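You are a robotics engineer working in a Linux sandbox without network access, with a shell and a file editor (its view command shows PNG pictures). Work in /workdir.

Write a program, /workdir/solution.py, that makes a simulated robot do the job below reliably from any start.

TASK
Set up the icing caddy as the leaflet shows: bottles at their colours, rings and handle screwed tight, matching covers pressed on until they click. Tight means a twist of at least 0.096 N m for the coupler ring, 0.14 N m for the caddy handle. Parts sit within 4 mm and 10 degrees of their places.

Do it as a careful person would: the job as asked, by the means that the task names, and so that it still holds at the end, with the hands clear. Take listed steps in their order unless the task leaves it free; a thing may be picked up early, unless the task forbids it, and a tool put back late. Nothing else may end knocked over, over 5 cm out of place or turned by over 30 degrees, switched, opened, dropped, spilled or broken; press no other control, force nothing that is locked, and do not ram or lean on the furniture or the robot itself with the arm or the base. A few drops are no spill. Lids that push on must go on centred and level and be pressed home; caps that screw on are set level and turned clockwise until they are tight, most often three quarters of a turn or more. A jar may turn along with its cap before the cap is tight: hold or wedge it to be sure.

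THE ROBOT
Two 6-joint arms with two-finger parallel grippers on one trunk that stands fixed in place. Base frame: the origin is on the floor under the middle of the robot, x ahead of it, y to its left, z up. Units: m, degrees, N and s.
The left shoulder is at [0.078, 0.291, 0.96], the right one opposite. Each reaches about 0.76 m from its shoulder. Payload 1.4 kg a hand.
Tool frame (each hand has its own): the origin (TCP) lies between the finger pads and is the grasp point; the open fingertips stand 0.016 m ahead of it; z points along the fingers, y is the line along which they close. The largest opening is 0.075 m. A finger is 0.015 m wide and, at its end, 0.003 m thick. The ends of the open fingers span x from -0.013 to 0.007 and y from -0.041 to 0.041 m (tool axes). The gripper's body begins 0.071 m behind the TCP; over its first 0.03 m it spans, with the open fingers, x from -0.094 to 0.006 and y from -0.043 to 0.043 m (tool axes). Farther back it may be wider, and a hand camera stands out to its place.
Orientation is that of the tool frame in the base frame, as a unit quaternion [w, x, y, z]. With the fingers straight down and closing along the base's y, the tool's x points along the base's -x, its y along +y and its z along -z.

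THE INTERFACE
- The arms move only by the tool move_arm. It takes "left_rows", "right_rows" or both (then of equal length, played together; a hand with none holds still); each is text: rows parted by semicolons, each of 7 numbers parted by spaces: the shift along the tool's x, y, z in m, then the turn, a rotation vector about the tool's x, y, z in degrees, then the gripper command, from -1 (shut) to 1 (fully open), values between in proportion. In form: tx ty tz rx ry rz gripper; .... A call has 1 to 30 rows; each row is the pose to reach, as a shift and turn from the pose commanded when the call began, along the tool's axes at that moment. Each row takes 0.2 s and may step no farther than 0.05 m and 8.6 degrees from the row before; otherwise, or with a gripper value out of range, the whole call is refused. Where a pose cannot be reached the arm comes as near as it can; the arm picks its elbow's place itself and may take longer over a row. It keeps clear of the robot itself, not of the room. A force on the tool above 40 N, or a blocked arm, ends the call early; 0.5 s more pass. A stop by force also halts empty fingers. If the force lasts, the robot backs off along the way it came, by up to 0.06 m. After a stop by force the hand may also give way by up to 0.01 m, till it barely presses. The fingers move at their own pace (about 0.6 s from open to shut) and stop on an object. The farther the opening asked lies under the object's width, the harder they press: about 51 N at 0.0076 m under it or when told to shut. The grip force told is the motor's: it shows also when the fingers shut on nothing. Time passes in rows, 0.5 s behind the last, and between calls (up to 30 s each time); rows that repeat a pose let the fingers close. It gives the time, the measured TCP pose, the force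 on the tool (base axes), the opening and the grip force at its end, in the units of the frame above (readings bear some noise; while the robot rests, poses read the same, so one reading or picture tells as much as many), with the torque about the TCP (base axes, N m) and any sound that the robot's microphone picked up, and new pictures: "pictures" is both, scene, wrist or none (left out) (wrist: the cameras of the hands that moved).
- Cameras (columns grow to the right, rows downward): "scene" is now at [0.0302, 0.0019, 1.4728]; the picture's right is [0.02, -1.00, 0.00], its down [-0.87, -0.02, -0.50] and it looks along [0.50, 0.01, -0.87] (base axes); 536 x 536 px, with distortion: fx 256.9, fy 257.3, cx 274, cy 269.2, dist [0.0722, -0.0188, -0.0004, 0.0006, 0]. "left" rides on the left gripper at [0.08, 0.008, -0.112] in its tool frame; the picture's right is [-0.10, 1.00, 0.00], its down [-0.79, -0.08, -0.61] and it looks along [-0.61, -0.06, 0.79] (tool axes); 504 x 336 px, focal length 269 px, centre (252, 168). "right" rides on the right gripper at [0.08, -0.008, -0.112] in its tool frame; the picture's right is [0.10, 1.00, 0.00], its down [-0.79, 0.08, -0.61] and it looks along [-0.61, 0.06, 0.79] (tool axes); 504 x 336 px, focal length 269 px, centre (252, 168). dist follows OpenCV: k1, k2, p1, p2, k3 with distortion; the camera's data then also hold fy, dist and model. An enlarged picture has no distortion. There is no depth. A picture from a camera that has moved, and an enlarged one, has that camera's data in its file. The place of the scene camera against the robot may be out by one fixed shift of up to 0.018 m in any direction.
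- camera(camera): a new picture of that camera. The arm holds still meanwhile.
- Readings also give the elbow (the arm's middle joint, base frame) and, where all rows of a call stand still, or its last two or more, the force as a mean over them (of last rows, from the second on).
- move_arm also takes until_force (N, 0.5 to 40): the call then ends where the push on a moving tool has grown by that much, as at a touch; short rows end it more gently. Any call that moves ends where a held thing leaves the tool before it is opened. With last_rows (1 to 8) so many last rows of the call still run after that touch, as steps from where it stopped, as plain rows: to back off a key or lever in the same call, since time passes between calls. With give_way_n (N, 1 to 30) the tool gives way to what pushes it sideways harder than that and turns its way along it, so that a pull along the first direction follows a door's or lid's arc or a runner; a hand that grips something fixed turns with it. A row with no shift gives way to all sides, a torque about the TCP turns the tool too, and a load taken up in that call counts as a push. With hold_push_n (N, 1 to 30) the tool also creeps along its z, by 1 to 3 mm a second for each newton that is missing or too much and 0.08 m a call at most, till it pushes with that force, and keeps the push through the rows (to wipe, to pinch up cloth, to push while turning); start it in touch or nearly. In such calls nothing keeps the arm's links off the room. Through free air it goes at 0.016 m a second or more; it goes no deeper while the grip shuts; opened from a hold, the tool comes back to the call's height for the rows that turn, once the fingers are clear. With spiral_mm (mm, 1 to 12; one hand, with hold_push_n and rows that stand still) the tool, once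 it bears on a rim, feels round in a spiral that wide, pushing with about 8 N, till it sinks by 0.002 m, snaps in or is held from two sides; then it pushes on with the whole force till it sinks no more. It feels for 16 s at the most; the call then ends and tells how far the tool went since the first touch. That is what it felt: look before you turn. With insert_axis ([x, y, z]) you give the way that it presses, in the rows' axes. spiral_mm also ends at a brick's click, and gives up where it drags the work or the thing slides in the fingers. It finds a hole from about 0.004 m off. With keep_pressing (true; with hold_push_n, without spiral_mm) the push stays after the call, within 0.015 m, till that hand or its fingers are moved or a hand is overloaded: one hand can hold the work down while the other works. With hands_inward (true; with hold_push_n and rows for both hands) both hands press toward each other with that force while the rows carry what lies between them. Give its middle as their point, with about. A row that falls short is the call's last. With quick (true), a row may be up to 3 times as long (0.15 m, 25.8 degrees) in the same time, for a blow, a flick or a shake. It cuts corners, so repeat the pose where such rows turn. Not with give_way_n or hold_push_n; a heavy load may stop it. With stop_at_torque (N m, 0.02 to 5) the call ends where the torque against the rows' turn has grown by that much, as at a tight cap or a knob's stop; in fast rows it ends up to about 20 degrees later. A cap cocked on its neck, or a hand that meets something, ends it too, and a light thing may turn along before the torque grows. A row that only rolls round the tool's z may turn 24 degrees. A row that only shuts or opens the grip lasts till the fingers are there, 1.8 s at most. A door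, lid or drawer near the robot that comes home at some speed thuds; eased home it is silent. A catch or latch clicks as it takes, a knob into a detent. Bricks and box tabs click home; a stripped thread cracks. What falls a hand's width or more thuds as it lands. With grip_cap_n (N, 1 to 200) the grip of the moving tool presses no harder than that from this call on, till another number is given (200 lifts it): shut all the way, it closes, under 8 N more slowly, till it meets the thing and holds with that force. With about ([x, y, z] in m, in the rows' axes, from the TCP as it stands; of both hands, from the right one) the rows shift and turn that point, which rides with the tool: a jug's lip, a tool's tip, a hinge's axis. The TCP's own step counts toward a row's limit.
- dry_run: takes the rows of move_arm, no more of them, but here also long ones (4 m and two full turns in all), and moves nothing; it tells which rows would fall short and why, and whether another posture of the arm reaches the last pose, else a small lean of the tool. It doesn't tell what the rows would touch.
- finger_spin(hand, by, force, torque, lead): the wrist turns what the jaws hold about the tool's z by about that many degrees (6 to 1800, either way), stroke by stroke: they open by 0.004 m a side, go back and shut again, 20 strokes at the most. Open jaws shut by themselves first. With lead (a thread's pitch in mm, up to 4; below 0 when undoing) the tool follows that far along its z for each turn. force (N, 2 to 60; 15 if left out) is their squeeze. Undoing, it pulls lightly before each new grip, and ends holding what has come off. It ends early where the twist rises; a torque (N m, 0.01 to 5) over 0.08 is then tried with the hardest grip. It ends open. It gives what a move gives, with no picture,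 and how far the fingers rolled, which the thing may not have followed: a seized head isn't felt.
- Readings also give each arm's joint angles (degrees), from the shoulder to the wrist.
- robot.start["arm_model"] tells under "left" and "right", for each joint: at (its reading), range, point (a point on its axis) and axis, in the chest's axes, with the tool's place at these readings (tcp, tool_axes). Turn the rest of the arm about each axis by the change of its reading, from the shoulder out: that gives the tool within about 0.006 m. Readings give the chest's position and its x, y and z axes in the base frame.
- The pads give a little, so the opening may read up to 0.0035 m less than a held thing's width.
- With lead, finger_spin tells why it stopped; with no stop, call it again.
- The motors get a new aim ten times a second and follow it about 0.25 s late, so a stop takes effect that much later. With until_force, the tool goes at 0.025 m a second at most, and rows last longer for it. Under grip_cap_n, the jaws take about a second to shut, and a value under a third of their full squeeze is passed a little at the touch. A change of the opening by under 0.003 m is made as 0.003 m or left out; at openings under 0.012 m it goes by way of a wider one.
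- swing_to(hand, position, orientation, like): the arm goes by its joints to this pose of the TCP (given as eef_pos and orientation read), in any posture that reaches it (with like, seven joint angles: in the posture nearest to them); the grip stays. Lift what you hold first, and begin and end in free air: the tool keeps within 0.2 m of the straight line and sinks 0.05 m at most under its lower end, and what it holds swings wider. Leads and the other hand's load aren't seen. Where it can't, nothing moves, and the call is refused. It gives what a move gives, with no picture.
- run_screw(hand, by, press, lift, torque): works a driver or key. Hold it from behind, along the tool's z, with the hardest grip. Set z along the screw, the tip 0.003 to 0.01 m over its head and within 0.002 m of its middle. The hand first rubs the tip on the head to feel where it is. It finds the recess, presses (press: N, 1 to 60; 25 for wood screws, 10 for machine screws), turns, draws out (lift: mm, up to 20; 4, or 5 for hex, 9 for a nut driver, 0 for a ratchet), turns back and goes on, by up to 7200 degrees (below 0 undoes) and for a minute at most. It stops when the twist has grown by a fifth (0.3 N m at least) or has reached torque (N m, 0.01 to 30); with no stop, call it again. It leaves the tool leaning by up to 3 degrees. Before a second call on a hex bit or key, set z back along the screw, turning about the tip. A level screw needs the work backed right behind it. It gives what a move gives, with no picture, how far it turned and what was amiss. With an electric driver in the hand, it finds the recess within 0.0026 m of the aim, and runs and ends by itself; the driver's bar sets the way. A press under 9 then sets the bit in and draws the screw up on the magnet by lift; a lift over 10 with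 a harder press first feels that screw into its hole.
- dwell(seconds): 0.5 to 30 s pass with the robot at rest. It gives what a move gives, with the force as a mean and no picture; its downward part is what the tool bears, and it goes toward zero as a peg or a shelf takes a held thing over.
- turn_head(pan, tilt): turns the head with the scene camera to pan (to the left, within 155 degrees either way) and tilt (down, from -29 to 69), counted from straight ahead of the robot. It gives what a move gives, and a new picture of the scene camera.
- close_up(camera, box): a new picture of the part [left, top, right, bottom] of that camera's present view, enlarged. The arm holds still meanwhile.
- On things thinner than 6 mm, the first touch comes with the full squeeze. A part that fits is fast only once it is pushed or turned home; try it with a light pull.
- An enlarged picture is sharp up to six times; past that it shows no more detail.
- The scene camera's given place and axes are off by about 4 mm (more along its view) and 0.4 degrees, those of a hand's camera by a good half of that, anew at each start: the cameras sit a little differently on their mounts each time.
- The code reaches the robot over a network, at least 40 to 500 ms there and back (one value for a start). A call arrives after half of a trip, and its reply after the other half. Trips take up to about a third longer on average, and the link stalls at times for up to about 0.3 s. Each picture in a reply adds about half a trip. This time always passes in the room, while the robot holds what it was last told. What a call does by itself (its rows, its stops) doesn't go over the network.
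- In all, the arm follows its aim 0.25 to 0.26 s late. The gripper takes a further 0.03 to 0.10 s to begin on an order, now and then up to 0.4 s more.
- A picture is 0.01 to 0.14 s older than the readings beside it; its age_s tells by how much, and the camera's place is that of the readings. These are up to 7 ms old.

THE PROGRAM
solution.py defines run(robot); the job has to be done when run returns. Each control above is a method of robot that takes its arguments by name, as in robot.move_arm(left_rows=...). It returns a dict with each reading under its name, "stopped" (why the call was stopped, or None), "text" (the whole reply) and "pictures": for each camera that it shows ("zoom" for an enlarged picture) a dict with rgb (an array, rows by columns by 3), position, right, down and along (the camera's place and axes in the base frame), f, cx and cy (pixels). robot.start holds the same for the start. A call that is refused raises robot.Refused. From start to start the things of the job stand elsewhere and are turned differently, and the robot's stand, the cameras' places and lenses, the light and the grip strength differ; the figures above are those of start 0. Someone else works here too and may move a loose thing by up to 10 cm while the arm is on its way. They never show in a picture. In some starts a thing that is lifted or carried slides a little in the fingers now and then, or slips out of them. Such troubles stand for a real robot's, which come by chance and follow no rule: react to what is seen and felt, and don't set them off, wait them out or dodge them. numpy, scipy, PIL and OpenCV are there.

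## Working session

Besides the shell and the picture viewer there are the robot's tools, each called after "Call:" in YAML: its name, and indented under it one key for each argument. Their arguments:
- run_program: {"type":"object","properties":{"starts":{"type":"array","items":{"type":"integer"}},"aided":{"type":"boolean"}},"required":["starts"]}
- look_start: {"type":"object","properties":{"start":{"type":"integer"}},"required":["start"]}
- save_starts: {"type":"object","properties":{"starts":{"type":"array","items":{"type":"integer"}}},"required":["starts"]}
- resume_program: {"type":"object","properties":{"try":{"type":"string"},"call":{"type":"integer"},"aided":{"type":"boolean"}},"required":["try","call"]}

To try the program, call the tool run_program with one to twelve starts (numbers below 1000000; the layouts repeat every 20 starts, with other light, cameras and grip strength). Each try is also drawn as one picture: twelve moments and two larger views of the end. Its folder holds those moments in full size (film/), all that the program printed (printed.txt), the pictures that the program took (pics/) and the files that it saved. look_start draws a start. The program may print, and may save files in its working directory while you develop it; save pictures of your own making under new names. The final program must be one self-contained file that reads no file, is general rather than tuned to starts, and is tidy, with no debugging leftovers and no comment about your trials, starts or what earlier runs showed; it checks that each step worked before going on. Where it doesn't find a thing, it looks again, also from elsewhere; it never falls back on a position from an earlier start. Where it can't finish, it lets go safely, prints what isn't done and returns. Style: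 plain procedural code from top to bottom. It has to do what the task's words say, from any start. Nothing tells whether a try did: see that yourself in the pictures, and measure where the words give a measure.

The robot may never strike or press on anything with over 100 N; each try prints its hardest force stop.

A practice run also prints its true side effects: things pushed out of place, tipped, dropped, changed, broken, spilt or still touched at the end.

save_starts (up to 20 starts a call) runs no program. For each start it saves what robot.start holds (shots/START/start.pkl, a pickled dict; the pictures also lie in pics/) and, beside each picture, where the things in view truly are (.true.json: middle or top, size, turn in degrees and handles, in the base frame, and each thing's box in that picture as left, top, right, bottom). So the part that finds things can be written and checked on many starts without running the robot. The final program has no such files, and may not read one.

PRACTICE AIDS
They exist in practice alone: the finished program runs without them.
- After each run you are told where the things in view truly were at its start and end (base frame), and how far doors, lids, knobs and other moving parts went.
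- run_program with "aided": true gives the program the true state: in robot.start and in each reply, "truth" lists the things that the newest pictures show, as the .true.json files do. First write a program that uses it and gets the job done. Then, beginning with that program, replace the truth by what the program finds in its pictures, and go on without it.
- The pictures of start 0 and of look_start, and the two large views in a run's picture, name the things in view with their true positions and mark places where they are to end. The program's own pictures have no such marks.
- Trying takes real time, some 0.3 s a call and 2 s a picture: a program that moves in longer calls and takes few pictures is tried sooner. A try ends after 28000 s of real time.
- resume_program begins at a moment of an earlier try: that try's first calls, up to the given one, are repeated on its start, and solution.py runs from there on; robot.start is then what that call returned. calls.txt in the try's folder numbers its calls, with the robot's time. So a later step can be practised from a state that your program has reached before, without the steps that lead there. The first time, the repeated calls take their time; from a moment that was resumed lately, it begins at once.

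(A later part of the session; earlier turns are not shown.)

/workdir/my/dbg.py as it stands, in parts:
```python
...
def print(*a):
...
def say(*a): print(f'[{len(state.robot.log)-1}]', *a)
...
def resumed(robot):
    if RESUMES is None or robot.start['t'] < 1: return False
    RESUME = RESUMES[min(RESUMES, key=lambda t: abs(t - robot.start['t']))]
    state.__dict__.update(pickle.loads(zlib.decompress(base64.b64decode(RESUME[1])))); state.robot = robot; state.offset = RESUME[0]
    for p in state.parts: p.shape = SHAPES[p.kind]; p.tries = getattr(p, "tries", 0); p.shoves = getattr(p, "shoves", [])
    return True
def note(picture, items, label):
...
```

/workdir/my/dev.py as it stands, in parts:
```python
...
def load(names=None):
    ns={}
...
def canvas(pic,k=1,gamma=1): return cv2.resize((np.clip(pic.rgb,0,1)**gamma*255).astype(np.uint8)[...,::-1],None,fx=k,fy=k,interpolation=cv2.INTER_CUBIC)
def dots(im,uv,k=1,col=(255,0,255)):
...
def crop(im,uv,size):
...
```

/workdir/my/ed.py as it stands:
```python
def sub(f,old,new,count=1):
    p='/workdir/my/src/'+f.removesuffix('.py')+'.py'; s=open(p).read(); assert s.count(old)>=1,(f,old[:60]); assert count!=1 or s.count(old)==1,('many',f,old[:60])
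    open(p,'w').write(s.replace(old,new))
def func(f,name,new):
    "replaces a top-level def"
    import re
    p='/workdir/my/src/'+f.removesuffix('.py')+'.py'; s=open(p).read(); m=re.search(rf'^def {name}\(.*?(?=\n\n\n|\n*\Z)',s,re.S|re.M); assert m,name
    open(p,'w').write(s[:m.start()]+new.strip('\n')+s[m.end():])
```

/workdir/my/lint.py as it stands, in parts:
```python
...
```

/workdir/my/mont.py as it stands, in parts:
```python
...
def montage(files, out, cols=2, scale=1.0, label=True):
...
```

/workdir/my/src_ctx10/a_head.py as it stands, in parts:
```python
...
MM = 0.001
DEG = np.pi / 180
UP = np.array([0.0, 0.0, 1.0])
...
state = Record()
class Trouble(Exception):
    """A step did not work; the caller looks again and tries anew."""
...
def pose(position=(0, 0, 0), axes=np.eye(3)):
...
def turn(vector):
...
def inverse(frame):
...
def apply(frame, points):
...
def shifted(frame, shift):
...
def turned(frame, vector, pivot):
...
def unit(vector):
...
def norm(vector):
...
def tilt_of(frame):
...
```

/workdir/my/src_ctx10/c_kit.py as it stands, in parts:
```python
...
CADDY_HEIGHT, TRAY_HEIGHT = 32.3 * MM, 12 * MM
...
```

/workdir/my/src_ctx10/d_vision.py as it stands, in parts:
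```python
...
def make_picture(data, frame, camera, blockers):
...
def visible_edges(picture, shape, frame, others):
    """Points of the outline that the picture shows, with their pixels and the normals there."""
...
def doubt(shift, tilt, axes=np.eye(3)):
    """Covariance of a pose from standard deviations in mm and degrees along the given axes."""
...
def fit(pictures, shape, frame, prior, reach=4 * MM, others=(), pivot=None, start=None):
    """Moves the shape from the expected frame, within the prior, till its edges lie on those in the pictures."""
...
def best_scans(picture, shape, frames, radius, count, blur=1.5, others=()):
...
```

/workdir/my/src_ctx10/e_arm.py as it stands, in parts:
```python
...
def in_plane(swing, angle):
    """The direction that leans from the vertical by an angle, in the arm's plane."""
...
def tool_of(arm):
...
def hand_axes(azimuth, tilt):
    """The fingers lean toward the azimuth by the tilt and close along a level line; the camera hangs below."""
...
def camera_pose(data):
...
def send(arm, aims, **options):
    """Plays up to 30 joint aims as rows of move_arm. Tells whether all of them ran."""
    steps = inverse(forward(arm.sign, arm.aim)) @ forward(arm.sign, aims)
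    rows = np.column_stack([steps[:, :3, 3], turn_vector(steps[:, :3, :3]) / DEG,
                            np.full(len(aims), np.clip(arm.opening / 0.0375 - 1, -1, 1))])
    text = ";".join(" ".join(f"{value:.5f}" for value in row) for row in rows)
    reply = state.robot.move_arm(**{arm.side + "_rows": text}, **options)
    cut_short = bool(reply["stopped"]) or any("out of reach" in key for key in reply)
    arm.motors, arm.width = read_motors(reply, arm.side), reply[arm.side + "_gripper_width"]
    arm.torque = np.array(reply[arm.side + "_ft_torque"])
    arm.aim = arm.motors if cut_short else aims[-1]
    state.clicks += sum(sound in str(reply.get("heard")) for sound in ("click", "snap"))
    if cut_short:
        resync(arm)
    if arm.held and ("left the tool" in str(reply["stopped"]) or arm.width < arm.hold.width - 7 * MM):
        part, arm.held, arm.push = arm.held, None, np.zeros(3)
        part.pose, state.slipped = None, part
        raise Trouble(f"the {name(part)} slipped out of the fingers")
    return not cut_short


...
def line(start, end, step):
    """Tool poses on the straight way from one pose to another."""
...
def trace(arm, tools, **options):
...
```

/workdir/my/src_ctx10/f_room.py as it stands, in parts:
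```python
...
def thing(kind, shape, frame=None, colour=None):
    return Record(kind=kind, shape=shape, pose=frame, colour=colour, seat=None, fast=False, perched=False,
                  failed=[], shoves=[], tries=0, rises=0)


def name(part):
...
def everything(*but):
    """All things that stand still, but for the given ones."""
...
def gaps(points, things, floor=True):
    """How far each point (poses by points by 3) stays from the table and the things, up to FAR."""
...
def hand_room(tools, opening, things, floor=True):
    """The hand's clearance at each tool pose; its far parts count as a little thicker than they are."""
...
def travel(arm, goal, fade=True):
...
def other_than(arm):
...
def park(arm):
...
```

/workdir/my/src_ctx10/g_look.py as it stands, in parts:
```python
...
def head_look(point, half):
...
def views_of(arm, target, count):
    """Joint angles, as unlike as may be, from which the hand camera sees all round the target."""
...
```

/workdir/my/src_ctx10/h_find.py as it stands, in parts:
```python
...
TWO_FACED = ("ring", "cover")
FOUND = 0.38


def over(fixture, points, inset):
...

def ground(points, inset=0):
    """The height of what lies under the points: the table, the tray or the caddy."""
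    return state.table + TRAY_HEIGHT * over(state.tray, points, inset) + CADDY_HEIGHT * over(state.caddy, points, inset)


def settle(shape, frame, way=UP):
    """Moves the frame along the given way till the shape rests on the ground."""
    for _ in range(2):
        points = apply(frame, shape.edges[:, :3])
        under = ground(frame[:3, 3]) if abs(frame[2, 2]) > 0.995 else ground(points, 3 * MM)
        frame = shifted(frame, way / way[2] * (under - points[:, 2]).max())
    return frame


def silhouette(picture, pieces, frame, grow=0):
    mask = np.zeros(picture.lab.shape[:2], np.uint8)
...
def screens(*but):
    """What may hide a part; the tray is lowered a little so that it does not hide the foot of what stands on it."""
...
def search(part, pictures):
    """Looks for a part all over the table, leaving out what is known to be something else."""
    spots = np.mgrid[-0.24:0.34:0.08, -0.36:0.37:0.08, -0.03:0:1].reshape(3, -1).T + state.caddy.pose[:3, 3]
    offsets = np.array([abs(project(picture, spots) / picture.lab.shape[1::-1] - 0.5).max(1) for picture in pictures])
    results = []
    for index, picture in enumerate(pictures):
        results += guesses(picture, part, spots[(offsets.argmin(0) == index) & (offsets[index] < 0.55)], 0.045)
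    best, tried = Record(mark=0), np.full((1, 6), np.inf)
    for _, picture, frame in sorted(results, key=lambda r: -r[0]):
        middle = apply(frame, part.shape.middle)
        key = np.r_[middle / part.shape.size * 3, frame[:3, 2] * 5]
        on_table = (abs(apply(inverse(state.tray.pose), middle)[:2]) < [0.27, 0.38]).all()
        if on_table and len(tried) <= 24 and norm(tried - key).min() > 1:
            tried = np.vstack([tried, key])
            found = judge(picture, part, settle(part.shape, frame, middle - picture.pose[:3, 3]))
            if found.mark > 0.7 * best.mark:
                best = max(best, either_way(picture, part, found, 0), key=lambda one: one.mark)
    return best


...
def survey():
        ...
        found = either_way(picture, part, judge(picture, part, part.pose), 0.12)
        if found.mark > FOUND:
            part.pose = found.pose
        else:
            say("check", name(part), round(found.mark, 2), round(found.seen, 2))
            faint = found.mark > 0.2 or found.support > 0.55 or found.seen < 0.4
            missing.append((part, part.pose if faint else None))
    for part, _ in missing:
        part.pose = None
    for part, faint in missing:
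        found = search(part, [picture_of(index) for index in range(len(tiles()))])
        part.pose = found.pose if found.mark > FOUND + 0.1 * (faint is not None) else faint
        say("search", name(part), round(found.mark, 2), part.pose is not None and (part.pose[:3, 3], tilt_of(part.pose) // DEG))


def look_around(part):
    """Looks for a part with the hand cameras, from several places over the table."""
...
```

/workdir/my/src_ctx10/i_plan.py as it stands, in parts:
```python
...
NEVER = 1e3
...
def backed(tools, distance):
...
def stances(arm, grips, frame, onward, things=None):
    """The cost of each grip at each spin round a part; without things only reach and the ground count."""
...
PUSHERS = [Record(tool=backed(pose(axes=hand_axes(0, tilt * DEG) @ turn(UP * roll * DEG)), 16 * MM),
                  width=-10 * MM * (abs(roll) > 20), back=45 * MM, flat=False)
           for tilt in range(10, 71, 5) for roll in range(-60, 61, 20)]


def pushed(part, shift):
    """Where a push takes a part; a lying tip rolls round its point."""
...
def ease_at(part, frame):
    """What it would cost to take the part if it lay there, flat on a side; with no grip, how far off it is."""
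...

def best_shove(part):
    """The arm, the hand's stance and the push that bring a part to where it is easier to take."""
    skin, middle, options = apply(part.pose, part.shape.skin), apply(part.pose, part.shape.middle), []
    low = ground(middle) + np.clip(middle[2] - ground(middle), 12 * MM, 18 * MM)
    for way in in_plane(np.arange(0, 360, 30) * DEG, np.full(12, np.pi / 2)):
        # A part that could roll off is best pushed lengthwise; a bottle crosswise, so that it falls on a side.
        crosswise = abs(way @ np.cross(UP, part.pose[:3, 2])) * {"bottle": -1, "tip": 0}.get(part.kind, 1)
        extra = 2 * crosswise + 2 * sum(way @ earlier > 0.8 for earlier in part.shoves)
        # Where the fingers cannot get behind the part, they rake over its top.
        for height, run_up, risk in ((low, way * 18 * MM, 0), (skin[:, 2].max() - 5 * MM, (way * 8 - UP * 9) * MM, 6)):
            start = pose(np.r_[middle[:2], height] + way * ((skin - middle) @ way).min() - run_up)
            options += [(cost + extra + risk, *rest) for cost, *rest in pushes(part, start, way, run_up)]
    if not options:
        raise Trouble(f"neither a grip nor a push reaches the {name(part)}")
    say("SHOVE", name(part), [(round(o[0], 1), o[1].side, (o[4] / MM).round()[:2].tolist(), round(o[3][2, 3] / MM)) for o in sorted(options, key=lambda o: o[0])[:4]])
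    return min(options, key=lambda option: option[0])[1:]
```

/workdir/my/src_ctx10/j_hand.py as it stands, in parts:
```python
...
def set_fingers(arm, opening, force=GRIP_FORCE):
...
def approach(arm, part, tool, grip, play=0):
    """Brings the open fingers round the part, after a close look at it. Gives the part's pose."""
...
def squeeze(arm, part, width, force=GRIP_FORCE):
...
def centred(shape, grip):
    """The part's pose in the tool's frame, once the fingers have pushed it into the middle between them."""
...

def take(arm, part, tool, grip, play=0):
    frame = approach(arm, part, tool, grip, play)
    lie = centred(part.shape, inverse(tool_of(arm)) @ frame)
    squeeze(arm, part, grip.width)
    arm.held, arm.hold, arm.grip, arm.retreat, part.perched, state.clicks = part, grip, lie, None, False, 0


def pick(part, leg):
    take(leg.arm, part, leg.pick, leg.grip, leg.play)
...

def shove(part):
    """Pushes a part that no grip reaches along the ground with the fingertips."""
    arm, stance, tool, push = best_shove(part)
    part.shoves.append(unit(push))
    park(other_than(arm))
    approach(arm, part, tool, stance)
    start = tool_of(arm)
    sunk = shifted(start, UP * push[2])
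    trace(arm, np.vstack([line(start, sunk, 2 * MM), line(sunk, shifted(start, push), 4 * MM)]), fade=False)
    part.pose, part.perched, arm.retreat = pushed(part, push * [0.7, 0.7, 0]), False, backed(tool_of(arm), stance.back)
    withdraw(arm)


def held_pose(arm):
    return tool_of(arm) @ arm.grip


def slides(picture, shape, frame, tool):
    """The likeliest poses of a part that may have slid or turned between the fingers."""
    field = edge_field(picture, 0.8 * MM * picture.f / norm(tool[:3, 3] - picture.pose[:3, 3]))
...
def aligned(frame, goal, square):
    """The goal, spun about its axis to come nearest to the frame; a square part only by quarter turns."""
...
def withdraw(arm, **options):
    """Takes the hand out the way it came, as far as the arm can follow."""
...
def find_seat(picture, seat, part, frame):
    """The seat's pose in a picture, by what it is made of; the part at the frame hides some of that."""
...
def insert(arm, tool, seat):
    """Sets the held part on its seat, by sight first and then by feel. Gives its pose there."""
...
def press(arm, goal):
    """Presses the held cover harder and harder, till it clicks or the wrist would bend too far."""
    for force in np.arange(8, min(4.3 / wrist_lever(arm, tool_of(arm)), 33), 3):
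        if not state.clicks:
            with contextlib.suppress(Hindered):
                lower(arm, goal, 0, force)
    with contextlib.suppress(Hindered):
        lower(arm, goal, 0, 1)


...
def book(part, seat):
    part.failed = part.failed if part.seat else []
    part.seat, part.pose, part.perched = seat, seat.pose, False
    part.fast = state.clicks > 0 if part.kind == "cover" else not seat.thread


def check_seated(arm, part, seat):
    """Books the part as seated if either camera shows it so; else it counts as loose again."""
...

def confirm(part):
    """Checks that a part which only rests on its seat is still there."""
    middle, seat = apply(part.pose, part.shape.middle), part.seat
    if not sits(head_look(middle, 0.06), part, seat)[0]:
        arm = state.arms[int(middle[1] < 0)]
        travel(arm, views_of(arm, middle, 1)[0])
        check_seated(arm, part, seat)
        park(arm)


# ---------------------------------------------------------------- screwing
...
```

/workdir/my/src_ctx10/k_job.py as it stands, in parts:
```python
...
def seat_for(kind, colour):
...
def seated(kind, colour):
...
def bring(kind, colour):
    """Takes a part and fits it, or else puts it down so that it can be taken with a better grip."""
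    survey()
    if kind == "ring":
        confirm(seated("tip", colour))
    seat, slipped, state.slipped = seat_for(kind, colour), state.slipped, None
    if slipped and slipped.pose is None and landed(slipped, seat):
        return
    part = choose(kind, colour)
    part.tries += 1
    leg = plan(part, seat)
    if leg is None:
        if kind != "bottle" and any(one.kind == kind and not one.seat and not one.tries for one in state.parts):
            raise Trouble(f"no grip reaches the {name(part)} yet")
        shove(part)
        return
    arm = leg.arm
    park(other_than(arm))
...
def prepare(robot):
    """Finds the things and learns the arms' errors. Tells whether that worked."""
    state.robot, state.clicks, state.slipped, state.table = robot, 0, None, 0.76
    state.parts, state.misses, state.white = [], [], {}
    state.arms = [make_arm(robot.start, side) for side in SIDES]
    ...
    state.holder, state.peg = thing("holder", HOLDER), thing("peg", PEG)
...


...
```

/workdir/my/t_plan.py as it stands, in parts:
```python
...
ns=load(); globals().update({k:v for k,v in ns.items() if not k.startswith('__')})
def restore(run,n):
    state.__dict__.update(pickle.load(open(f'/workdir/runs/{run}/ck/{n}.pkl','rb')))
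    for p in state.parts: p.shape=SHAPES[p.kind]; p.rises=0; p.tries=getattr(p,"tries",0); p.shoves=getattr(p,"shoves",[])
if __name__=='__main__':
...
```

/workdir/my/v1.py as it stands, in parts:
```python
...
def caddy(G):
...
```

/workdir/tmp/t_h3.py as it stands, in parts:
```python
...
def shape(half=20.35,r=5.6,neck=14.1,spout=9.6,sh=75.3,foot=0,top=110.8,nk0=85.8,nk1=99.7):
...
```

```bash
cd /workdir && cat > tmp/e1.py <<'E'
import sys; sys.path.insert(0,'/workdir/my')
from ed import *
func('h_find','ground','''
def ground(points, inset=0):
    """The height of what lies under the points: the table, the tray or the caddy."""
    return (state.table + TRAY_HEIGHT * over(state.tray, points, inset)
            + CADDY_HEIGHT * over(state.caddy, points, max(inset, 0)))


def on_table(point, inset=0):
    local = apply(inverse(state.tray.pose), point)
    return -0.27 < local[0] < 0.37 and abs(local[1]) < 0.38 - inset
''')
func('h_find','settle','''
def settle(shape, frame, way=UP):
    """Moves the frame along the given way till the shape rests on the ground. A foot on the tray's rim is on top."""
    upright, foot = abs(frame[2, 2]) > 0.995, shape.edges[:, 0].max()
    for _ in range(2):
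        points = apply(frame, shape.edges[:, :3])
        under = ground(frame[:3, 3], 2 * MM - foot) if upright else ground(points, 3 * MM)
        frame = shifted(frame, way / way[2] * (under - points[:, 2]).max())
    return frame
''')
sub('h_find','''        on_table = (abs(apply(inverse(state.tray.pose), middle)[:2]) < [0.27, 0.38]).all()
        if on_table and len(tried)''','''        if on_table(middle) and len(tried)''')
sub('h_find','np.mgrid[-0.24:0.34:0.08,','np.mgrid[-0.24:0.42:0.08,')
sub('h_find','''FOUND = 0.38
''','''FOUND = 0.38
COMPASS = in_plane(np.arange(0, 360, 30) * DEG, np.full(12, np.pi / 2))
''')
sub('i_plan','''           for tilt in range(10, 71, 5) for roll in range(-60, 61, 20)]
''','''           for tilt in range(10, 71, 5) for roll in range(-60, 61, 20)]
# Where the fingers cannot get behind a part, they rake over it: how deep under its top, how far behind it, the risk.
RAKES = [(12 * MM, 8 * MM, 4), (5 * MM, 8 * MM, 6), (5 * MM, -3 * MM, 10)]
''')
func('i_plan','pushes','''
def pushes(part, hands, start, way, run_up, risk, drop=0):
    """Pushes of several lengths from the start, to which the hand comes down by the drop, each in its best stance."""
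    things, worst = everything(part), 0
    risk += 2 * sum(way @ earlier > 0.8 for earlier in part.shoves)
    for length in np.array([25, 50, 75]) * MM:
        end, push = pushed(part, way * length), way * (length + run_up)
        room = gaps(apply(end[None], part.shape.skin) + UP * 3 * MM, things, floor=False).min()
        if room < 0 or not on_table(apply(end, part.shape.middle), 30 * MM):
            return
        rated = [stances(arm, hands, start, push, things) for arm in state.arms]
        worst, tools = np.maximum(worst, [costs for costs, _ in rated]), shifted(rated[0][1], UP * drop)
        for side, index, spin in zip(*np.nonzero(worst < NEVER)):
            way_in = backed(tools[index, spin], np.array([0, 15, 30]) * MM)
            if hand_room(way_in, hands[index].width + 20 * MM, [part], floor=False).min() < 2 * MM + drop / 3:
                worst[side, index, spin] = NEVER
        if worst.min() >= NEVER:
            return
        side, index, spin = np.unravel_index(worst.argmin(), worst.shape)
        yield Record(cost=worst.min() + ease_at(part, end) + risk, arm=state.arms[side], hand=hands[index],
                     tool=tools[index, spin], push=push, drop=drop)


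def tugs(part):
    """As pushes, but with the near end of a long part pinched between the fingertips."""
    way = unit(part.pose[:3, 2] * [1, 1, 0]) * -np.sign(part.pose[0, 2])
    points = apply(part.pose, part.shape.edges[:, :3])
    end = points[points @ way > (points @ way).max() - 5 * MM]
    width = np.ptp(end @ np.cross(UP, way))
    pinch = np.r_[end.mean(0)[:2], end[:, 2].max() - 0.3 * width] - way * 11 * MM
    hands = [Record(tool=backed(pose(axes=hand_axes(yaw * DEG, tilt * DEG)), 11 * MM), width=width, back=45 * MM,
                    flat=True) for tilt in range(30, 66, 3) for yaw in (-15, 0, 15)]
    return pushes(part, hands, pose(pinch, turn(UP * np.arctan2(way[1], way[0]))), way, 0, 2)
''')
func('i_plan','best_shove','''
def best_shove(part):
    """The push or pull that brings a part to where it is easiest to take."""
    skin, middle = apply(part.pose, part.shape.skin), apply(part.pose, part.shape.middle)
    low, top = ground(middle) + np.clip(middle[2] - ground(middle), 12 * MM, 18 * MM), skin[:, 2].max()
    options = list(tugs(part)) if part.shape.height > 0.1 and tilt_of(part.pose) > 70 * DEG else []
    styles = [(low, 18 * MM, 0, 0)] + [(top - depth, run_up, risk, depth + 16 * MM) for depth, run_up, risk in RAKES]
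    for way, (height, run_up, risk, drop) in itertools.product(COMPASS, styles):
        # A part that could roll off is best pushed lengthwise; a bottle crosswise, so that it falls on a side.
        risk += 2 * abs(way @ np.cross(UP, part.pose[:3, 2])) * {"bottle": -1, "tip": 0}.get(part.kind, 1)
        start = pose(np.r_[middle[:2], height] + way * (((skin - middle) @ way).min() - run_up))
        options += pushes(part, PUSHERS, start, way, run_up, risk, drop)
    if not options:
        raise Trouble(f"neither a grip nor a push reaches the {name(part)}")
    say("SHOVE", name(part), [(round(float(o.cost), 1), o.arm.side, (o.push / MM).round()[:2].tolist(), round(o.drop / MM), round(o.hand.width / MM)) for o in sorted(options, key=lambda o: o.cost)[:4]])
    return min(options, key=lambda option: option.cost)
''')
func('j_hand','shove','''
def shove(part):
    """Pushes or pulls a part that no grip reaches along the ground with the fingertips."""
    move = best_shove(part)
    arm, pinched = move.arm, move.hand.width > 0
    part.shoves.append(unit(move.push))
    park(other_than(arm))
    approach(arm, part, move.tool, move.hand)
    start, opening = tool_of(arm), arm.opening
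    sunk = shifted(start, -UP * move.drop)
    if pinched:
        set_fingers(arm, 0, 15)
    arm.retreat = backed(shifted(start, move.push), move.hand.back)
    trace(arm, np.vstack([line(start, sunk, 3 * MM), line(sunk, shifted(sunk, move.push), 4 * MM)]), fade=False)
    if pinched:
        set_fingers(arm, opening)
    part.pose, part.perched = pushed(part, move.push * (1 if pinched else 0.7)), False
    withdraw(arm)
''')
func('j_hand','sits','''
def aslant(picture, part, seat):
    """Fits of a part that may have stuck aslant on its seat."""
    mouth, others = apply(seat.pose, UP * seat.depth), screens(part)
    frames = [shifted(turned(seat.pose, way * tilt, mouth), UP * tilt * 10 * MM)
              for way in COMPASS for tilt in np.arange(10, 41, 10) * DEG]
    return [fit([picture], part.shape, frame, doubt(2, 5), 3 * MM, others)
            for frame in best_scans(picture, part.shape, frames, 6 * MM, 6, others=others)]


def sits(picture, part, seat):
    """Whether the picture shows the part upright on its seat. Gives also the part's pose, if it is seen."""
    expected = aligned(part.pose, find_seat(picture, seat, part, part.pose), False)
    fits = [fit([picture], part.shape, expected, doubt(2, 3), 4 * MM, screens(part), start=start)
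            for start in (expected, part.pose)]
    if max(one.support for one in fits) < 0.47:
        fits = aslant(picture, part, seat)
    found = max(fits, key=lambda one: one.support)
    offset = found.pivot - apply(expected, part.shape.middle)
    note(picture, [(part.shape, found.pose)], "sits")
    say("  sits", picture.camera, round(found.support, 2), found.count, offset / MM, round(tilt_of(found.pose) / DEG, 1))
    if found.support < 0.47:
        return False, None
    return norm(offset) < 3.5 * MM and tilt_of(found.pose) < 8 * DEG, found.pose
''')
E
python3 tmp/e1.py && python3 my/lint.py; cat > tmp/t_ask.py <<'E'
import sys; sys.path.insert(0,'/workdir/my')
from t_plan import *
ns['say']=lambda *a: print(*a); ns['note']=lambda *a: None
run='033_start57'
L=pickle.load(open(f'/workdir/runs/{run}/log.pkl','rb'))
def pic(i):
    d=dict(L[i][2]['pictures']['zoom']); d['rgb']=cv2.imdecode(d['rgb'],1)
    return make_picture(d,state.head_error@camera_pose(d),'scene',[])
restore(run,369)
part=[p for p in state.parts if p.kind=='tip' and not p.seat][0]; seat=seat_for('tip','blue'); part.pose=seat.pose
ims=[]
for i in (384,372,340):
    p=pic(i); t=time.time(); good,frame=sits(p,part,seat); print(i,good,frame is not None and (apply(frame,part.shape.middle)*1e3,frame[:3,2]*100),time.time()-t)
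    fs=aslant(p,part,seat); print([round(f.support,2) for f in fs]); f=max(fs,key=lambda f:f.support)
    uv=visible_edges(p,part.shape,f.pose,[])[1]; ims.append(crop(dots(canvas(p,3),uv,3),uv*3,300))
montage(ims,'/workdir/tmp/m.png',3)
print(seat.pose[:3,3]*1e3)
E
python3 tmp/t_ask.py
```

```text
undefined experiment in run
  seat 0.66 123 [-0.2 -0.2  1.8]
  sits scene 0.65 95 [-7.5 -5.   1.7] 26.4
384 False (array([427.5,  39.7, 907.4]), array([-38.2, -22.9,  89.6])) 0.36359500885009766
[np.float64(0.65), np.float64(0.52), np.float64(0.45), np.float64(0.53), np.float64(0.49), np.float64(0.4)]
  seat 0.65 132 [-0.5 -0.2  1.9]
  sits scene 0.65 95 [-7.2 -5.1  1.4] 26.7
372 False (array([427.5,  39.6, 907.2]), array([-38.3, -23.4,  89.4])) 0.33975744247436523
[np.float64(0.65), np.float64(0.5), np.float64(0.63), np.float64(0.49), np.float64(0.46), np.float64(0.41)]
  seat 0.65 124 [-0.7  0.6  0.7]
  sits scene 0.43 105 [-2.9  3.9  1. ] 10.7
340 False False 0.32806825637817383
[np.float64(0.41), np.float64(0.39), np.float64(0.41), np.float64(0.38), np.float64(0.43), np.float64(0.35)]
[435.2  44.9 884.9]
```

```bash
cd /workdir && cat > tmp/t_ask2.py <<'E'
import sys,re,collections; sys.path.insert(0,'/workdir/my')
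from t_plan import *
ns['say']=lambda *a: None; ns['note']=lambda *a: None
out=collections.defaultdict(list)
for s in (40,46,47,49,50,51,53,58):
    run=f'033_start{s}'; L=pickle.load(open(f'/workdir/runs/{run}/log.pkl','rb')); txt=open(f'/workdir/runs/{run}/say.txt').read()
    for n,kind,colour,i in re.findall(r'CHECKPOINT (\d+) (\w+) (\w+) t \d+\n\[(\d+)\]   caddy',txt):
        restore(run,n); colour=None if colour=='None' else colour
        if seated(kind,colour): continue
        d=dict(L[int(i)][2]['pictures']['zoom']); d['rgb']=cv2.imdecode(d['rgb'],1); p=make_picture(d,state.head_error@camera_pose(d),'scene',[])
        part=[q for q in state.parts if q.kind==kind and not q.seat][0]; seat=seat_for(kind,colour); part.pose=seat.pose
        a=fit([p],part.shape,seat.pose,doubt(2,3),4*MM,screens(part)).support
        out[kind].append((a,max(f.support for f in aslant(p,part,seat))))
    del L
np.set_printoptions(precision=2)
for k,v in out.items():
    v=np.array(v); print(k,len(v),'upright',np.sort(v[:,0])[::-1][:6],'aslant',np.sort(v[:,1])[::-1][:6])
E
python3 tmp/t_ask2.py; cat runs/033_*/say.txt runs/031_*/say.txt | grep -E "  sits " | awk '{k=$3; v=$4; a[k]=a[k]" "v} END{for(k in a) print k, a[k]}' | python3 -c "
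import sys,numpy as np
for l in sys.stdin:
    k,*v=l.split(); v=np.array(v,float); print(k,len(v),np.percentile(v,[0,2,5,10,25,50]).round(2))"
```

```text
brush 8 upright [0.23 0.2  0.2  0.19 0.15 0.15] aslant [0.56 0.55 0.55 0.54 0.54 0.53]
bottle 40 upright [0.32 0.31 0.31 0.29 0.29 0.28] aslant [0.43 0.41 0.41 0.41 0.4  0.4 ]
tip 41 upright [0.41 0.4  0.4  0.39 0.39 0.38] aslant [0.54 0.54 0.52 0.52 0.51 0.51]
ring 32 upright [0.39 0.35 0.34 0.33 0.33 0.32] aslant [0.47 0.47 0.46 0.46 0.45 0.45]
cover 44 upright [0.39 0.39 0.38 0.35 0.34 0.33] aslant [0.46 0.44 0.43 0.43 0.43 0.43]
handle 9 upright [0.25 0.23 0.23 0.21 0.2  0.2 ] aslant [0.49 0.49 0.45 0.45 0.4  0.39]
left 177 [0.61 0.63 0.64 0.66 0.69 0.71]
scene 149 [0.37 0.53 0.55 0.57 0.62 0.68]
right 226 [0.57 0.6  0.62 0.65 0.69 0.72]
```

```bash
cd /workdir && cat > tmp/e2.py <<'E'
import sys; sys.path.insert(0,'/workdir/my')
from ed import *
sub('j_hand','''    """Fits of a part that may have stuck aslant on its seat."""''','''    """The good fits of a part that may have stuck aslant on its seat."""''')
sub('j_hand','''    return [fit([picture], part.shape, frame, doubt(2, 5), 3 * MM, others)
            for frame in best_scans(picture, part.shape, frames, 6 * MM, 6, others=others)]
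''','''    fits = [fit([picture], part.shape, frame, doubt(2, 5), 3 * MM, others)
            for frame in best_scans(picture, part.shape, frames, 6 * MM, 6, others=others)]
    return [one for one in fits if one.support > 0.56]
''')
sub('j_hand','''        fits = aslant(picture, part, seat)''','''        fits += aslant(picture, part, seat)''')
func('j_hand','confirm','''
def confirm(part, seat):
    """As check_seated, with both hands parked: a hand's camera is brought only if the head's leaves a doubt."""
    middle = apply(part.pose, part.shape.middle)
    if sits(head_look(middle, part.shape.size + 35 * MM), part, seat)[0]:
        book(part, seat)
    else:
        arm = state.arms[int(middle[1] < 0)]
        travel(arm, views_of(arm, middle, 1)[0])
        check_seated(arm, part, seat)
        park(arm)
''')
func('k_job','choose','''
def choose(parts):
    """Of these loose parts, the one that is easiest to take."""
    if all(part.pose is None for part in parts):
        parts[0].pose = look_around(parts[0])
    return min((part for part in parts if part.pose is not None),
               key=lambda part: (not part.perched, part.tries, tilt_of(part.pose) > 0.3, part.pose[0, 3]))
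''')
func('k_job','landed','''
def landed(parts, seat):
    """Looks whether one of these parts, missing since it was handled, has fallen on the seat."""
    missing = max(parts, key=lambda part: (part.pose is None, part.tries))
    if missing.pose is None and any(part.tries for part in parts):
        missing.pose = seat.pose
        with contextlib.suppress(Trouble):
            confirm(missing, seat)
    return missing.seat is not None
''')
sub('k_job','''        confirm(seated("tip", colour))
    seat, slipped, state.slipped = seat_for(kind, colour), state.slipped, None
    if slipped and slipped.pose is None and landed(slipped, seat):
        return
    part = choose(kind, colour)
''','''        confirm(seated("tip", colour), seated("tip", colour).seat)
    seat = seat_for(kind, colour)
    loose = [part for part in state.parts if part.kind == kind and part.colour in (None, colour) and not part.seat]
    if landed(loose, seat):
        return
    part = choose(loose)
''')
sub('k_job','''    state.robot, state.clicks, state.slipped, state.table = robot, 0, None, 0.76
''','''    state.robot, state.table = robot, 0.76
''')
sub('e_arm','''    state.clicks += sum(sound in str(reply.get("heard")) for sound in ("click", "snap"))
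    if cut_short:''','''    if arm.held and any(sound in str(reply.get("heard")) for sound in ("click", "snap")):
        arm.held.clicked = True
    if cut_short:''')
sub('e_arm','''        part.pose, state.slipped = None, part
''','''        part.pose = None
''')
sub('f_room','''                  failed=[], shoves=[], tries=0, rises=0)''','''                  clicked=False, failed=[], shoves=[], tries=0, rises=0)''')
sub('j_hand','''part.perched, state.clicks = part, grip, lie, None, False, 0''','''part.perched, part.clicked = part, grip, lie, None, False, False''')
sub('j_hand','''        if not state.clicks:''','''        if not arm.held.clicked:''')
sub('j_hand','''state.clicks > 0 if part.kind''','''part.clicked if part.kind''')
E
python3 tmp/e2.py && python3 my/lint.py; grep -n "clicks\|slipped" my/src/*; sed -i 's/p.shoves = getattr(p, "shoves", \[\])/p.shoves = getattr(p, "shoves", []); p.clicked = getattr(p, "clicked", False)/' my/dbg.py; sed -i 's/p.shoves=getattr(p,"shoves",\[\])/p.shoves=getattr(p,"shoves",[]); p.clicked=False/' my/t_plan.py
cat > tmp/t_ask3.py <<'E'
import sys,re,collections; sys.path.insert(0,'/workdir/my')
from t_plan import *
ns['say']=lambda *a: None; ns['note']=lambda *a: None
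out=collections.defaultdict(list); NEXT={'bottle':'tip','tip':'ring'}
for s in (40,46,47,49,50,51,53,58):
    run=f'033_start{s}'; L=pickle.load(open(f'/workdir/runs/{run}/log.pkl','rb')); blocks=open(f'/workdir/runs/{run}/say.txt').read().split('=== CHECKPOINT ')[1:]
    for b,c in zip(blocks,blocks[1:]):
        n,kind,colour=b.split()[:3]; m=re.search(r'\[(\d+)\]   sits (left|right)',b)
        if kind not in NEXT or not m: continue
        restore(run,c.split()[0])
        if not seated(kind,colour): continue
        i=int(m[1]); P,bl,_=pickle.load(open(f'/workdir/runs/{run}/dbg/{i:04d}_sits.pkl','rb'))
        d=dict(L[i][2]['pictures']['zoom']); d['rgb']=cv2.imdecode(d['rgb'],1); p=make_picture(d,P,m[2],bl)
        k=NEXT[kind]; part=[q for q in state.parts if q.kind==k and not q.seat][0]; seat=seat_for(k,colour); part.pose=seat.pose
        e=find_seat(p,seat,part,part.pose); a=fit([p],part.shape,e,doubt(2,3),4*MM,screens(part)).support
        out[k].append((a,max([0]+[f.support for f in aslant(p,part,seat)])))
    del L
np.set_printoptions(precision=2)
for k,v in out.items():
    v=np.array(v); print(k,len(v),'upright',np.sort(v[:,0])[::-1][:8],'aslant',np.sort(v[:,1])[::-1][:8])
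E
python3 tmp/t_ask3.py
```

```text
undefined experiment in run
my/src/e_arm.py:152:        raise Trouble(f"the {name(part)} slipped out of the fingers")
my/src/j_hand.py:331:    """Presses the held cover harder and harder, till it clicks or the wrist would bend too far."""
tip 32 upright [0.49 0.48 0.47 0.45 0.43 0.43 0.42 0.42] aslant [0.67 0.67 0.56 0.56 0.   0.   0.   0.  ]
ring 32 upright [0.62 0.51 0.45 0.41 0.4  0.39 0.38 0.37] aslant [0. 0. 0. 0. 0. 0. 0. 0.]
```

```bash
cd /workdir && python3 - <<'E'
s=open('tmp/t_ask3.py').read()
s=s.replace("a=fit([p],part.shape,e,doubt(2,3),4*MM,screens(part)).support","F=fit([p],part.shape,e,doubt(2,3),4*MM,screens(part)); a=F.support\n        for f in [F]*int(a>0.47)+aslant(p,part,seat)[:1]:\n            uv=visible_edges(p,part.shape,f.pose,screens(part))[1]; im=cv2.resize(dots(canvas(p,2),uv,2),(390,260)); cv2.putText(im,f'{k} {f.support:.2f} n{f.count}',(5,20),0,.6,(0,255,255),2); ims.append(im)")
s=s.replace("out=collections","ims=[]; out=collections")+"\nmontage(ims,'/workdir/tmp/m.png',3)\n"
open('tmp/t_ask4.py','w').write(s)
E
python3 tmp/t_ask4.py >/dev/null
```

```text
(no output)
```

View /workdir/tmp/m.png

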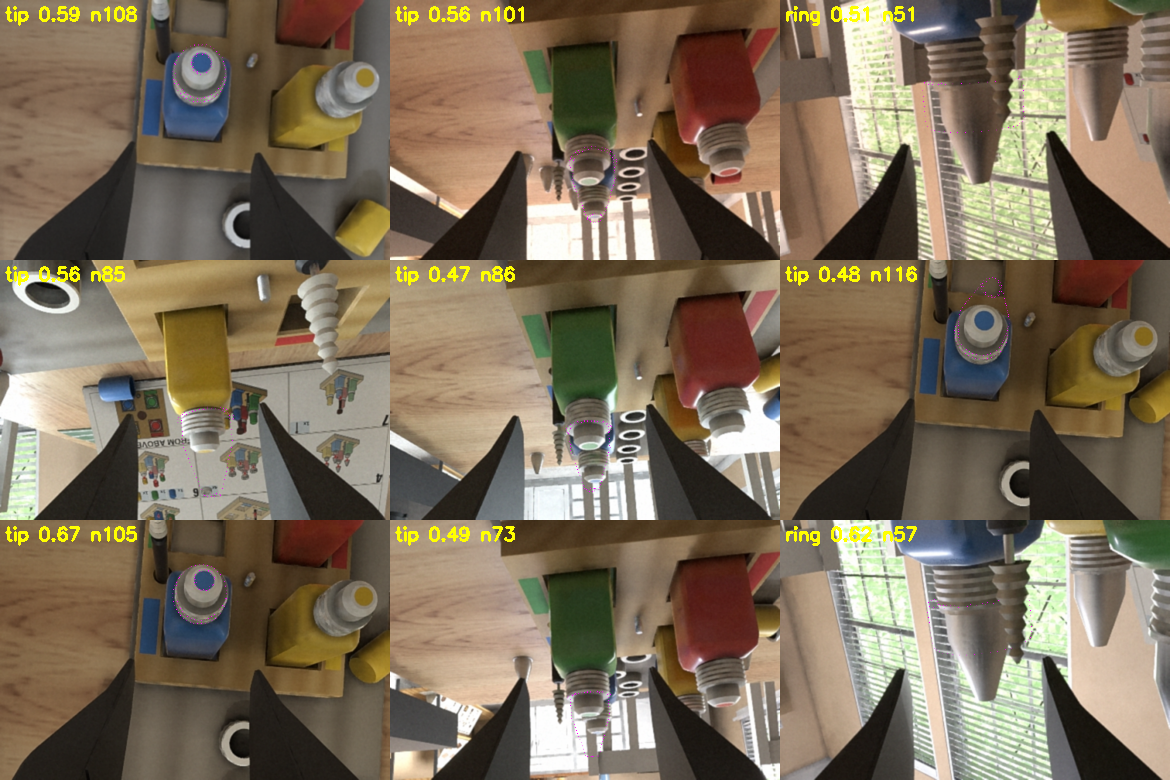

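```bash
cd /workdir && cat > tmp/e3.py <<'E'
import sys; sys.path.insert(0,'/workdir/my')
from ed import *
func('j_hand','confirm','''
def confirm(part):
    """Checks that a part which only rests on its seat is still there."""
    middle, seat = apply(part.pose, part.shape.middle), part.seat
    if not sits(head_look(middle, 0.06), part, seat)[0]:
        arm = state.arms[int(middle[1] < 0)]
        travel(arm, views_of(arm, middle, 1)[0])
        check_seated(arm, part, seat)
        park(arm)
''')
sub('k_job','confirm(seated("tip", colour), seated("tip", colour).seat)','confirm(seated("tip", colour))')
func('k_job','landed','''
def landed(parts, seat):
    """Looks whether one of these parts, missing since it was handled, has fallen on the seat or is perched there."""
    part = max(parts, key=lambda part: (part.pose is None, part.tries))
    if part.pose is None and any(one.tries for one in parts):
        part.pose = seat.pose
        good, frame = sits(head_look(apply(seat.pose, part.shape.middle), part.shape.size + 15 * MM), part, seat)
        part.pose, part.perched = frame, frame is not None
        if good:
            book(part, seat)
    return part.seat is not None
''')
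sub('j_hand','''    if max(one.support for one in fits) < 0.47:
''','''    enough = 0.47 if picture.camera == "scene" else 0.53
    if max(one.support for one in fits) < enough:
''')
sub('j_hand','''    if found.support < 0.47:
        return False, None''','''    if found.support < enough:
        return False, None''')
func('j_hand','take','''
def take(arm, part, tool, grip, play=0):
    part.perched = part.clicked = False
    frame = approach(arm, part, tool, grip, play)
    lie = centred(part.shape, inverse(tool_of(arm)) @ frame)
    squeeze(arm, part, grip.width)
    arm.held, arm.hold, arm.grip, arm.retreat = part, grip, lie, None
''')
E
python3 tmp/e3.py; grep -n "perched" my/src/*; for s in 40 46 47 49 50 51 53 58 59; do echo "== $s $(tail -1 runs/033_start$s/printed.txt)"; grep -B7 Setback runs/033_start$s/say.txt | grep -vE "caddy|TRUTH|^--" | cut -c1-130; done | head -120
```

```text
my/src/f_room.py:10:    return Record(kind=kind, shape=shape, pose=frame, colour=colour, seat=None, fast=False, perched=False,
my/src/h_find.py:228:        if part.seat or part.perched:
my/src/j_hand.py:33:        part.pose, part.perched = part.pose if part.seat else None, False
my/src/j_hand.py:77:    part.perched = part.clicked = False
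my/src/j_hand.py:105:    part.pose, part.perched = pushed(part, move.push * (1 if pinched else 0.7)), False
my/src/j_hand.py:389:    part.seat, part.pose, part.perched = seat, seat.pose, False
my/src/j_hand.py:401:        part.seat, part.pose, part.perched = None, frame, frame is not None
my/src/k_job.py:29:               key=lambda part: (not part.perched, part.tries, tilt_of(part.pose) > 0.3, part.pose[0, 3]))
my/src/k_job.py:33:    """Looks whether one of these parts, missing since it was handled, has fallen on the seat or is perched there."""
my/src/k_job.py:38:        part.pose, part.perched = frame, frame is not None
== 40 real time 8402 robot 7739 calls 1652 sim 4102.9
[218] check tip 0.27 0.35
[225] search tip 0.4 (array([ 0.5 , -0.27,  0.78]), np.float64(110.0))
[225] PLAN blue bottle right 30 3.4 1 [60. 58. 59. 33. 94.  8.] [ 25.  38.  88.  38.  63. -61.]
[229]   part blue bottle 0.7 260 [-0.42  2.08  3.4 ] [ 0.7  -0.12 -0.85]
[232]   reach 2 [1.02 0.63 2.37] 0.11
[233]   width 39.8 41.0
  [235] STOP stopped in row 5 (right hand): the held thing left the tool; the commanded pose is now the measured one []
Setback: the blue bottle slipped out of the fingers.
=== CHECKPOINT 453 tip blue t 1255
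[460] check tip 0.26 0.36
[467] search tip 0.42 (array([ 0.5 , -0.27,  0.78]), np.float64(110.0))
[467] PLAN tip right -60 10.8 1 [ 16.  38. 109.   8. 135.  57.] [ 9. 52. 78. 59. 30. 77.]
[471]   part tip 0.29 42 [-1.22  4.07 -6.47] [-1.11 -0.8   1.61]
Setback: the tip is not where it was.
[1383]   seat 0.72 87 [ 0.59  1.38 -0.2 ]
[1386]   reach 2 [-0.55  0.63 -1.15] 0.23
[1387]   held 0.78 49 [-0.02  0.02  0.02] [ 0.02 -0.19 -0.01]
[1387]   seat 0.74 81 [-0.33  2.68 -0.13]
[1389]   reach 1 [ 0.37 -0.72  0.88] 0.38
[1390]   lower 25.7 0 [ 2.62  1.8  32.27]
[1391]   lower 36.7 0 [-0.73  0.64 35.99]
Setback: the blue cover does not go on its seat.
== 46 real time 6769 robot 6235 calls 1487 sim 3269.2
[1071]   seat 0.69 97 [-4.24 -1.91  0.88]
[1071]   height 0.73 91 [ 1.36 -0.66  0.05] 0.3
=== CHECKPOINT 1072 cover red t 2300
[1078] PLAN red cover right -40 6.8 1 [-4. 51. 90. -9. 85. -4.] [ 15.  47.  68.  51.  51. 109.]
[1082]   part red cover 0.57 20 [-0.31 -1.59 -2.15] [-0.    1.33  1.18]
Setback: the red cover lies the other way round.
== 47 real time 7538 robot 6994 calls 1524 sim 3487.4
[1215]   reach 1 [-0.25 -0.21 -1.07] 0.4
[1216]   foot 0.44 91 [-8.4 10.9 -0. ] [-7.59 10.35 -0.  ] [ 0.96  0.08 -0.  ]
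[1217]   lower 16.0 0 [ 0.05  0.97 16.29]
[1218]   lower 8.0 0.6 [-0.11 -4.48 13.55]
[1219]   foot 0.28 89 [ 1.02  0.84 -0.  ] [-6.54 15.63 -0.  ] [ 0.81 -0.07  0.  ]
Setback: the handle's foot cannot be seen.
== 49 real time 6671 robot 6127 calls 1423 sim 3246.5
== 50 real time 7230 robot 6614 calls 1586 sim 3361.5
[224]   seat 0.7 84 [-0.91 -0.4  -1.01]
[227]   reach 2 [-0.39 -0.37 -2.01] 0.16
[228]   held 0.56 169 [-0.75 -0.26  0.69] [-0.09 -0.73  0.05]
[228]   seat 0.71 102 [-0.11  0.67 -0.74]
[229]   reach 0 [ 0.21  1.02 -0.47] 0.16
[230]   lower 18.5 0 [ 3.63 -2.82 26.62]
[231]   lower 29.5 0 [-1.05  0.37 29.68]
Setback: the red bottle does not go on its seat.
=== CHECKPOINT 389 tip red t 998
[397] PLAN tip left 50 4.9 1 [67. 78. 38. 13. 84. -6.] [ 31.  28. 101.   0.  90.   0.]
[402]   part tip 0.72 80 [ 0.72 -4.91  4.01] [ 0.02  0.2  -0.  ]
[405]   reach 2 [-0.14  1.3  -0.47] 0.32
[406]   width 16.6 23.6
Setback: the fingers did not get the tip.
== 51 real time 7637 robot 7046 calls 1550 sim 3665.1
=== CHECKPOINT 315 tip yellow t 870
[320] check yellow cover 0.3 0.3
[329] search yellow cover 0.31 (array([ 0.61, -0.1 ,  0.79]), np.float64(89.0))
[329] PLAN tip right 20 4.3 1 [ 19.  21. 131.   7.  91.   4.] [22. 44. 61. 53. 92.  6.]
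[333]   part tip 0.26 105 [-9.84 -0.24 -5.85] [-0.   -0.05  0.  ]
Setback: the tip is not where it was.
[1167] search yellow cover 0.18 (array([ 0.61, -0.1 ,  0.79]), np.float64(89.0))
[1167] PLAN red cover right -40 8.8 1 [  5.  67.  53.  35. 133.  77.] [ 14.  48.  66.  53.  51. 109.]
[1171]   part red cover 0.59 80 [-2.77  5.16 -1.6 ] [-0.82 -0.2  -0.53]
[1174]   reach 2 [ 0.78  0.35 -1.14] 0.25
[1175]   width 29.9 31.0
[1179]   held 0.72 85 [-24.74   3.3   28.71] [-128.25   46.48 -114.59]
[1179]   seat 0.59 21 [1.15 0.75 0.14]
Setback: the red cover lies badly in the fingers.
== 53 real time 6770 robot 6237 calls 1436 sim 3123.4
== 58 real time 6599 robot 6054 calls 1528 sim 3201.1
== 59 real time 6320 robot 5789 calls 1429 sim 2958.8
=== CHECKPOINT 547 ring yellow t 1243
[554]   seat 0.7 121 [-0.69  0.53  0.45]
[554]   sits scene 0.67 89 [-0.01  0.34 -0.78] 0.6
[554] PLAN ring right 30 4.6 1 [  9.  34. 107.  18. 115.  50.] [27. 37. 77. 35. 88. -3.]
[557]   part ring 0.31 122 [ 2.36 -5.18  6.05] [0.01 0.01 0.  ]
Setback: the ring is not where it was.
```

```bash
cd /workdir && sed -n 20,60p runs/033_start43/say.txt | cut -c1-160; cat > tmp/t_sh2.py <<'E'
import sys; sys.path.insert(0,'/workdir/my')
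from t_plan import *
ns['say']=lambda *a: print(*a); ns['note']=lambda *a: None
restore('033_start55',1185)
part=[p for p in state.parts if name(p)=='red cover'][0]; P=part.pose
for dx in (0,8,16,26,34):
    part.pose=shifted(P,[dx*MM,0,0]); t=time.time(); print(dx,apply(part.pose,part.shape.middle)*1e3)
    try: m=best_shove(part); print('   tilt',round(np.degrees(np.arccos(-m.tool[2,2]))),'roll',round(np.degrees(np.arcsin(m.tool[2,1]))),m.tool[:3,3]*1e3,round(time.time()-t,1))
    except Trouble as e: print(e)
E
python3 tmp/t_sh2.py
```

```text
=== CHECKPOINT 73 brush None t 218
[74]   caddy 0.77 460 [ 0.01  0.01 -0.  ] 0.0
[80] PLAN brush left 30 3.1 1 [  0.  39.  88.  25.  75. -27.] [41. 35. 93. 21. 88. -4.]
[83]   part brush 0.65 100 [-4.08 -1.7  -0.21] [ 0.14 -0.09 -0.  ]
[85]   reach 1 [-0.11 -0.76 -1.26] 0.28
[86]   width 8.9 9.6
[89]   held 0.71 96 [ 1.17 -1.18 -0.16] [-0.02  0.74  0.04]
[89]   seat 0.71 330 [-0.11 -1.91  0.21]
[92]   reach 2 [ 1.   -0.34  1.91] 0.16
[93]   held 0.72 96 [-0.43 -0.14  0.42] [-0.16  0.29  0.08]
[93]   seat 0.53 323 [-1.04  0.21  1.27]
[94]   reach 0 [-0.92 -0.32 -0.33] 0.25
[95]   lower 18.5 0 [ 0.81 -1.36 19.26]
[96]   lower 0.0 1.5 [ 1.31 -1.48 -0.53]
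[99]   seat 0.71 398 [-0.17 -1.82  0.63]
[99]   sits left 0.64 96 [ 1.05 -0.47  1.  ] 0.6
[99]    TRUTH [] believed [420. -17. 834.]
=== CHECKPOINT 99 bottle yellow t 278
[102]   caddy 0.77 455 [-0.02 -0.01 -0.  ] -0.01
[108] PLAN yellow bottle left 140 11.0 2 [ 5. 76. 39. 13. 92.  6.] [  6.  20. 142.   9.  40. -80.]
[112]   part yellow bottle 0.34 149 [2.71 5.   6.49] [ 3.45 -0.76  0.64]
Setback: the yellow bottle is not where it was.
=== CHECKPOINT 112 bottle yellow t 296
[115]   caddy 0.77 455 [-0.01  0.02 -0.  ] 0.0
[126] search yellow bottle 0.45 (array([0.83, 0.25, 0.78]), np.float64(90.0))
Setback: neither a grip nor a push reaches the yellow bottle.
=== CHECKPOINT 126 bottle yellow t 302
[127]   caddy 0.77 455 [-0.01 -0.01 -0.  ] 0.0
Setback: neither a grip nor a push reaches the yellow bottle.
=== CHECKPOINT 133 bottle yellow t 302
[134]   caddy 0.77 455 [ 0.  0. -0.] -0.0
Setback: neither a grip nor a push reaches the yellow bottle.
=== CHECKPOINT 140 bottle yellow t 302
[141]   caddy 0.77 455 [-0. -0. -0.] -0.0
Setback: neither a grip nor a push reaches the yellow bottle.
=== CHECKPOINT 147 bottle red t 302
[148]   caddy 0.77 455 [-0.  0. -0.] 0.0
[154] PLAN red bottle left 30 3.3 1 [ 27.  25. 113.  13. 102.  22.] [ 33.  53.  62.  37. 106.  29.]
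[157]   part red bottle 0.71 256 [-0.34  0.17  0.84] [-0.12 -0.15  2.67]
[159]   reach 1 [ 0.37 -0.26 -0.55] 0.12
[160]   width 39.4 41.0
0 [ 754.  -278.5  774.9]
SHOVE red cover [(16.1, 'right', [-83.0, 0.0], 28, -10), (18.0, 'right', [-83.0, 0.0], 21, -10), (18.2, 'right', [-72.0, -42.0], 28, -10), (19.1, 'right', [-72.0, -42.0], 21, -10)]
   tilt 60 roll 49 [ 767.8 -278.5  814.6] 7.1
8 [ 762.  -278.5  774.9]
SHOVE red cover [(18.0, 'right', [-83.0, 0.0], 28, -10), (19.7, 'right', [-83.0, 0.0], 21, -10), (22.1, 'right', [-58.0, 0.0], 28, -10), (23.1, 'right', [-72.0, 0.0], 21, -10)]
   tilt 65 roll -52 [ 777.1 -285.8  813.3] 5.2
16 [ 770.  -278.5  774.9]
SHOVE red cover [(21.8, 'right', [-83.0, 0.0], 21, -10), (24.8, 'right', [-72.0, 0.0], 21, -10), (26.2, 'right', [-62.0, -36.0], 21, -10), (30.0, 'right', [-41.0, -24.0], 21, -10)]
   tilt 70 roll -54 [ 784.6 -286.   812. ] 3.6
26 [ 780.  -278.5  774.9]
SHOVE red cover [(27.3, 'right', [-72.0, 0.0], 21, -10), (33.8, 'right', [0.0, 43.0], 0, -10), (35.7, 'right', [22.0, 37.0], 0, -10), (36.9, 'right', [-62.0, 36.0], 21, -10)]
   tilt 70 roll -54 [ 783.6 -286.   812. ] 2.0
34 [ 788.  -278.5  774.9]
SHOVE red cover [(35.4, 'right', [0.0, 43.0], 0, -10), (37.8, 'right', [22.0, 37.0], 0, -10), (39.1, 'right', [0.0, 33.0], 28, -10), (39.9, 'right', [37.0, 21.0], 0, -10)]
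   tilt 65 roll 52 [ 773.5 -319.1  781.7] 1.2
```

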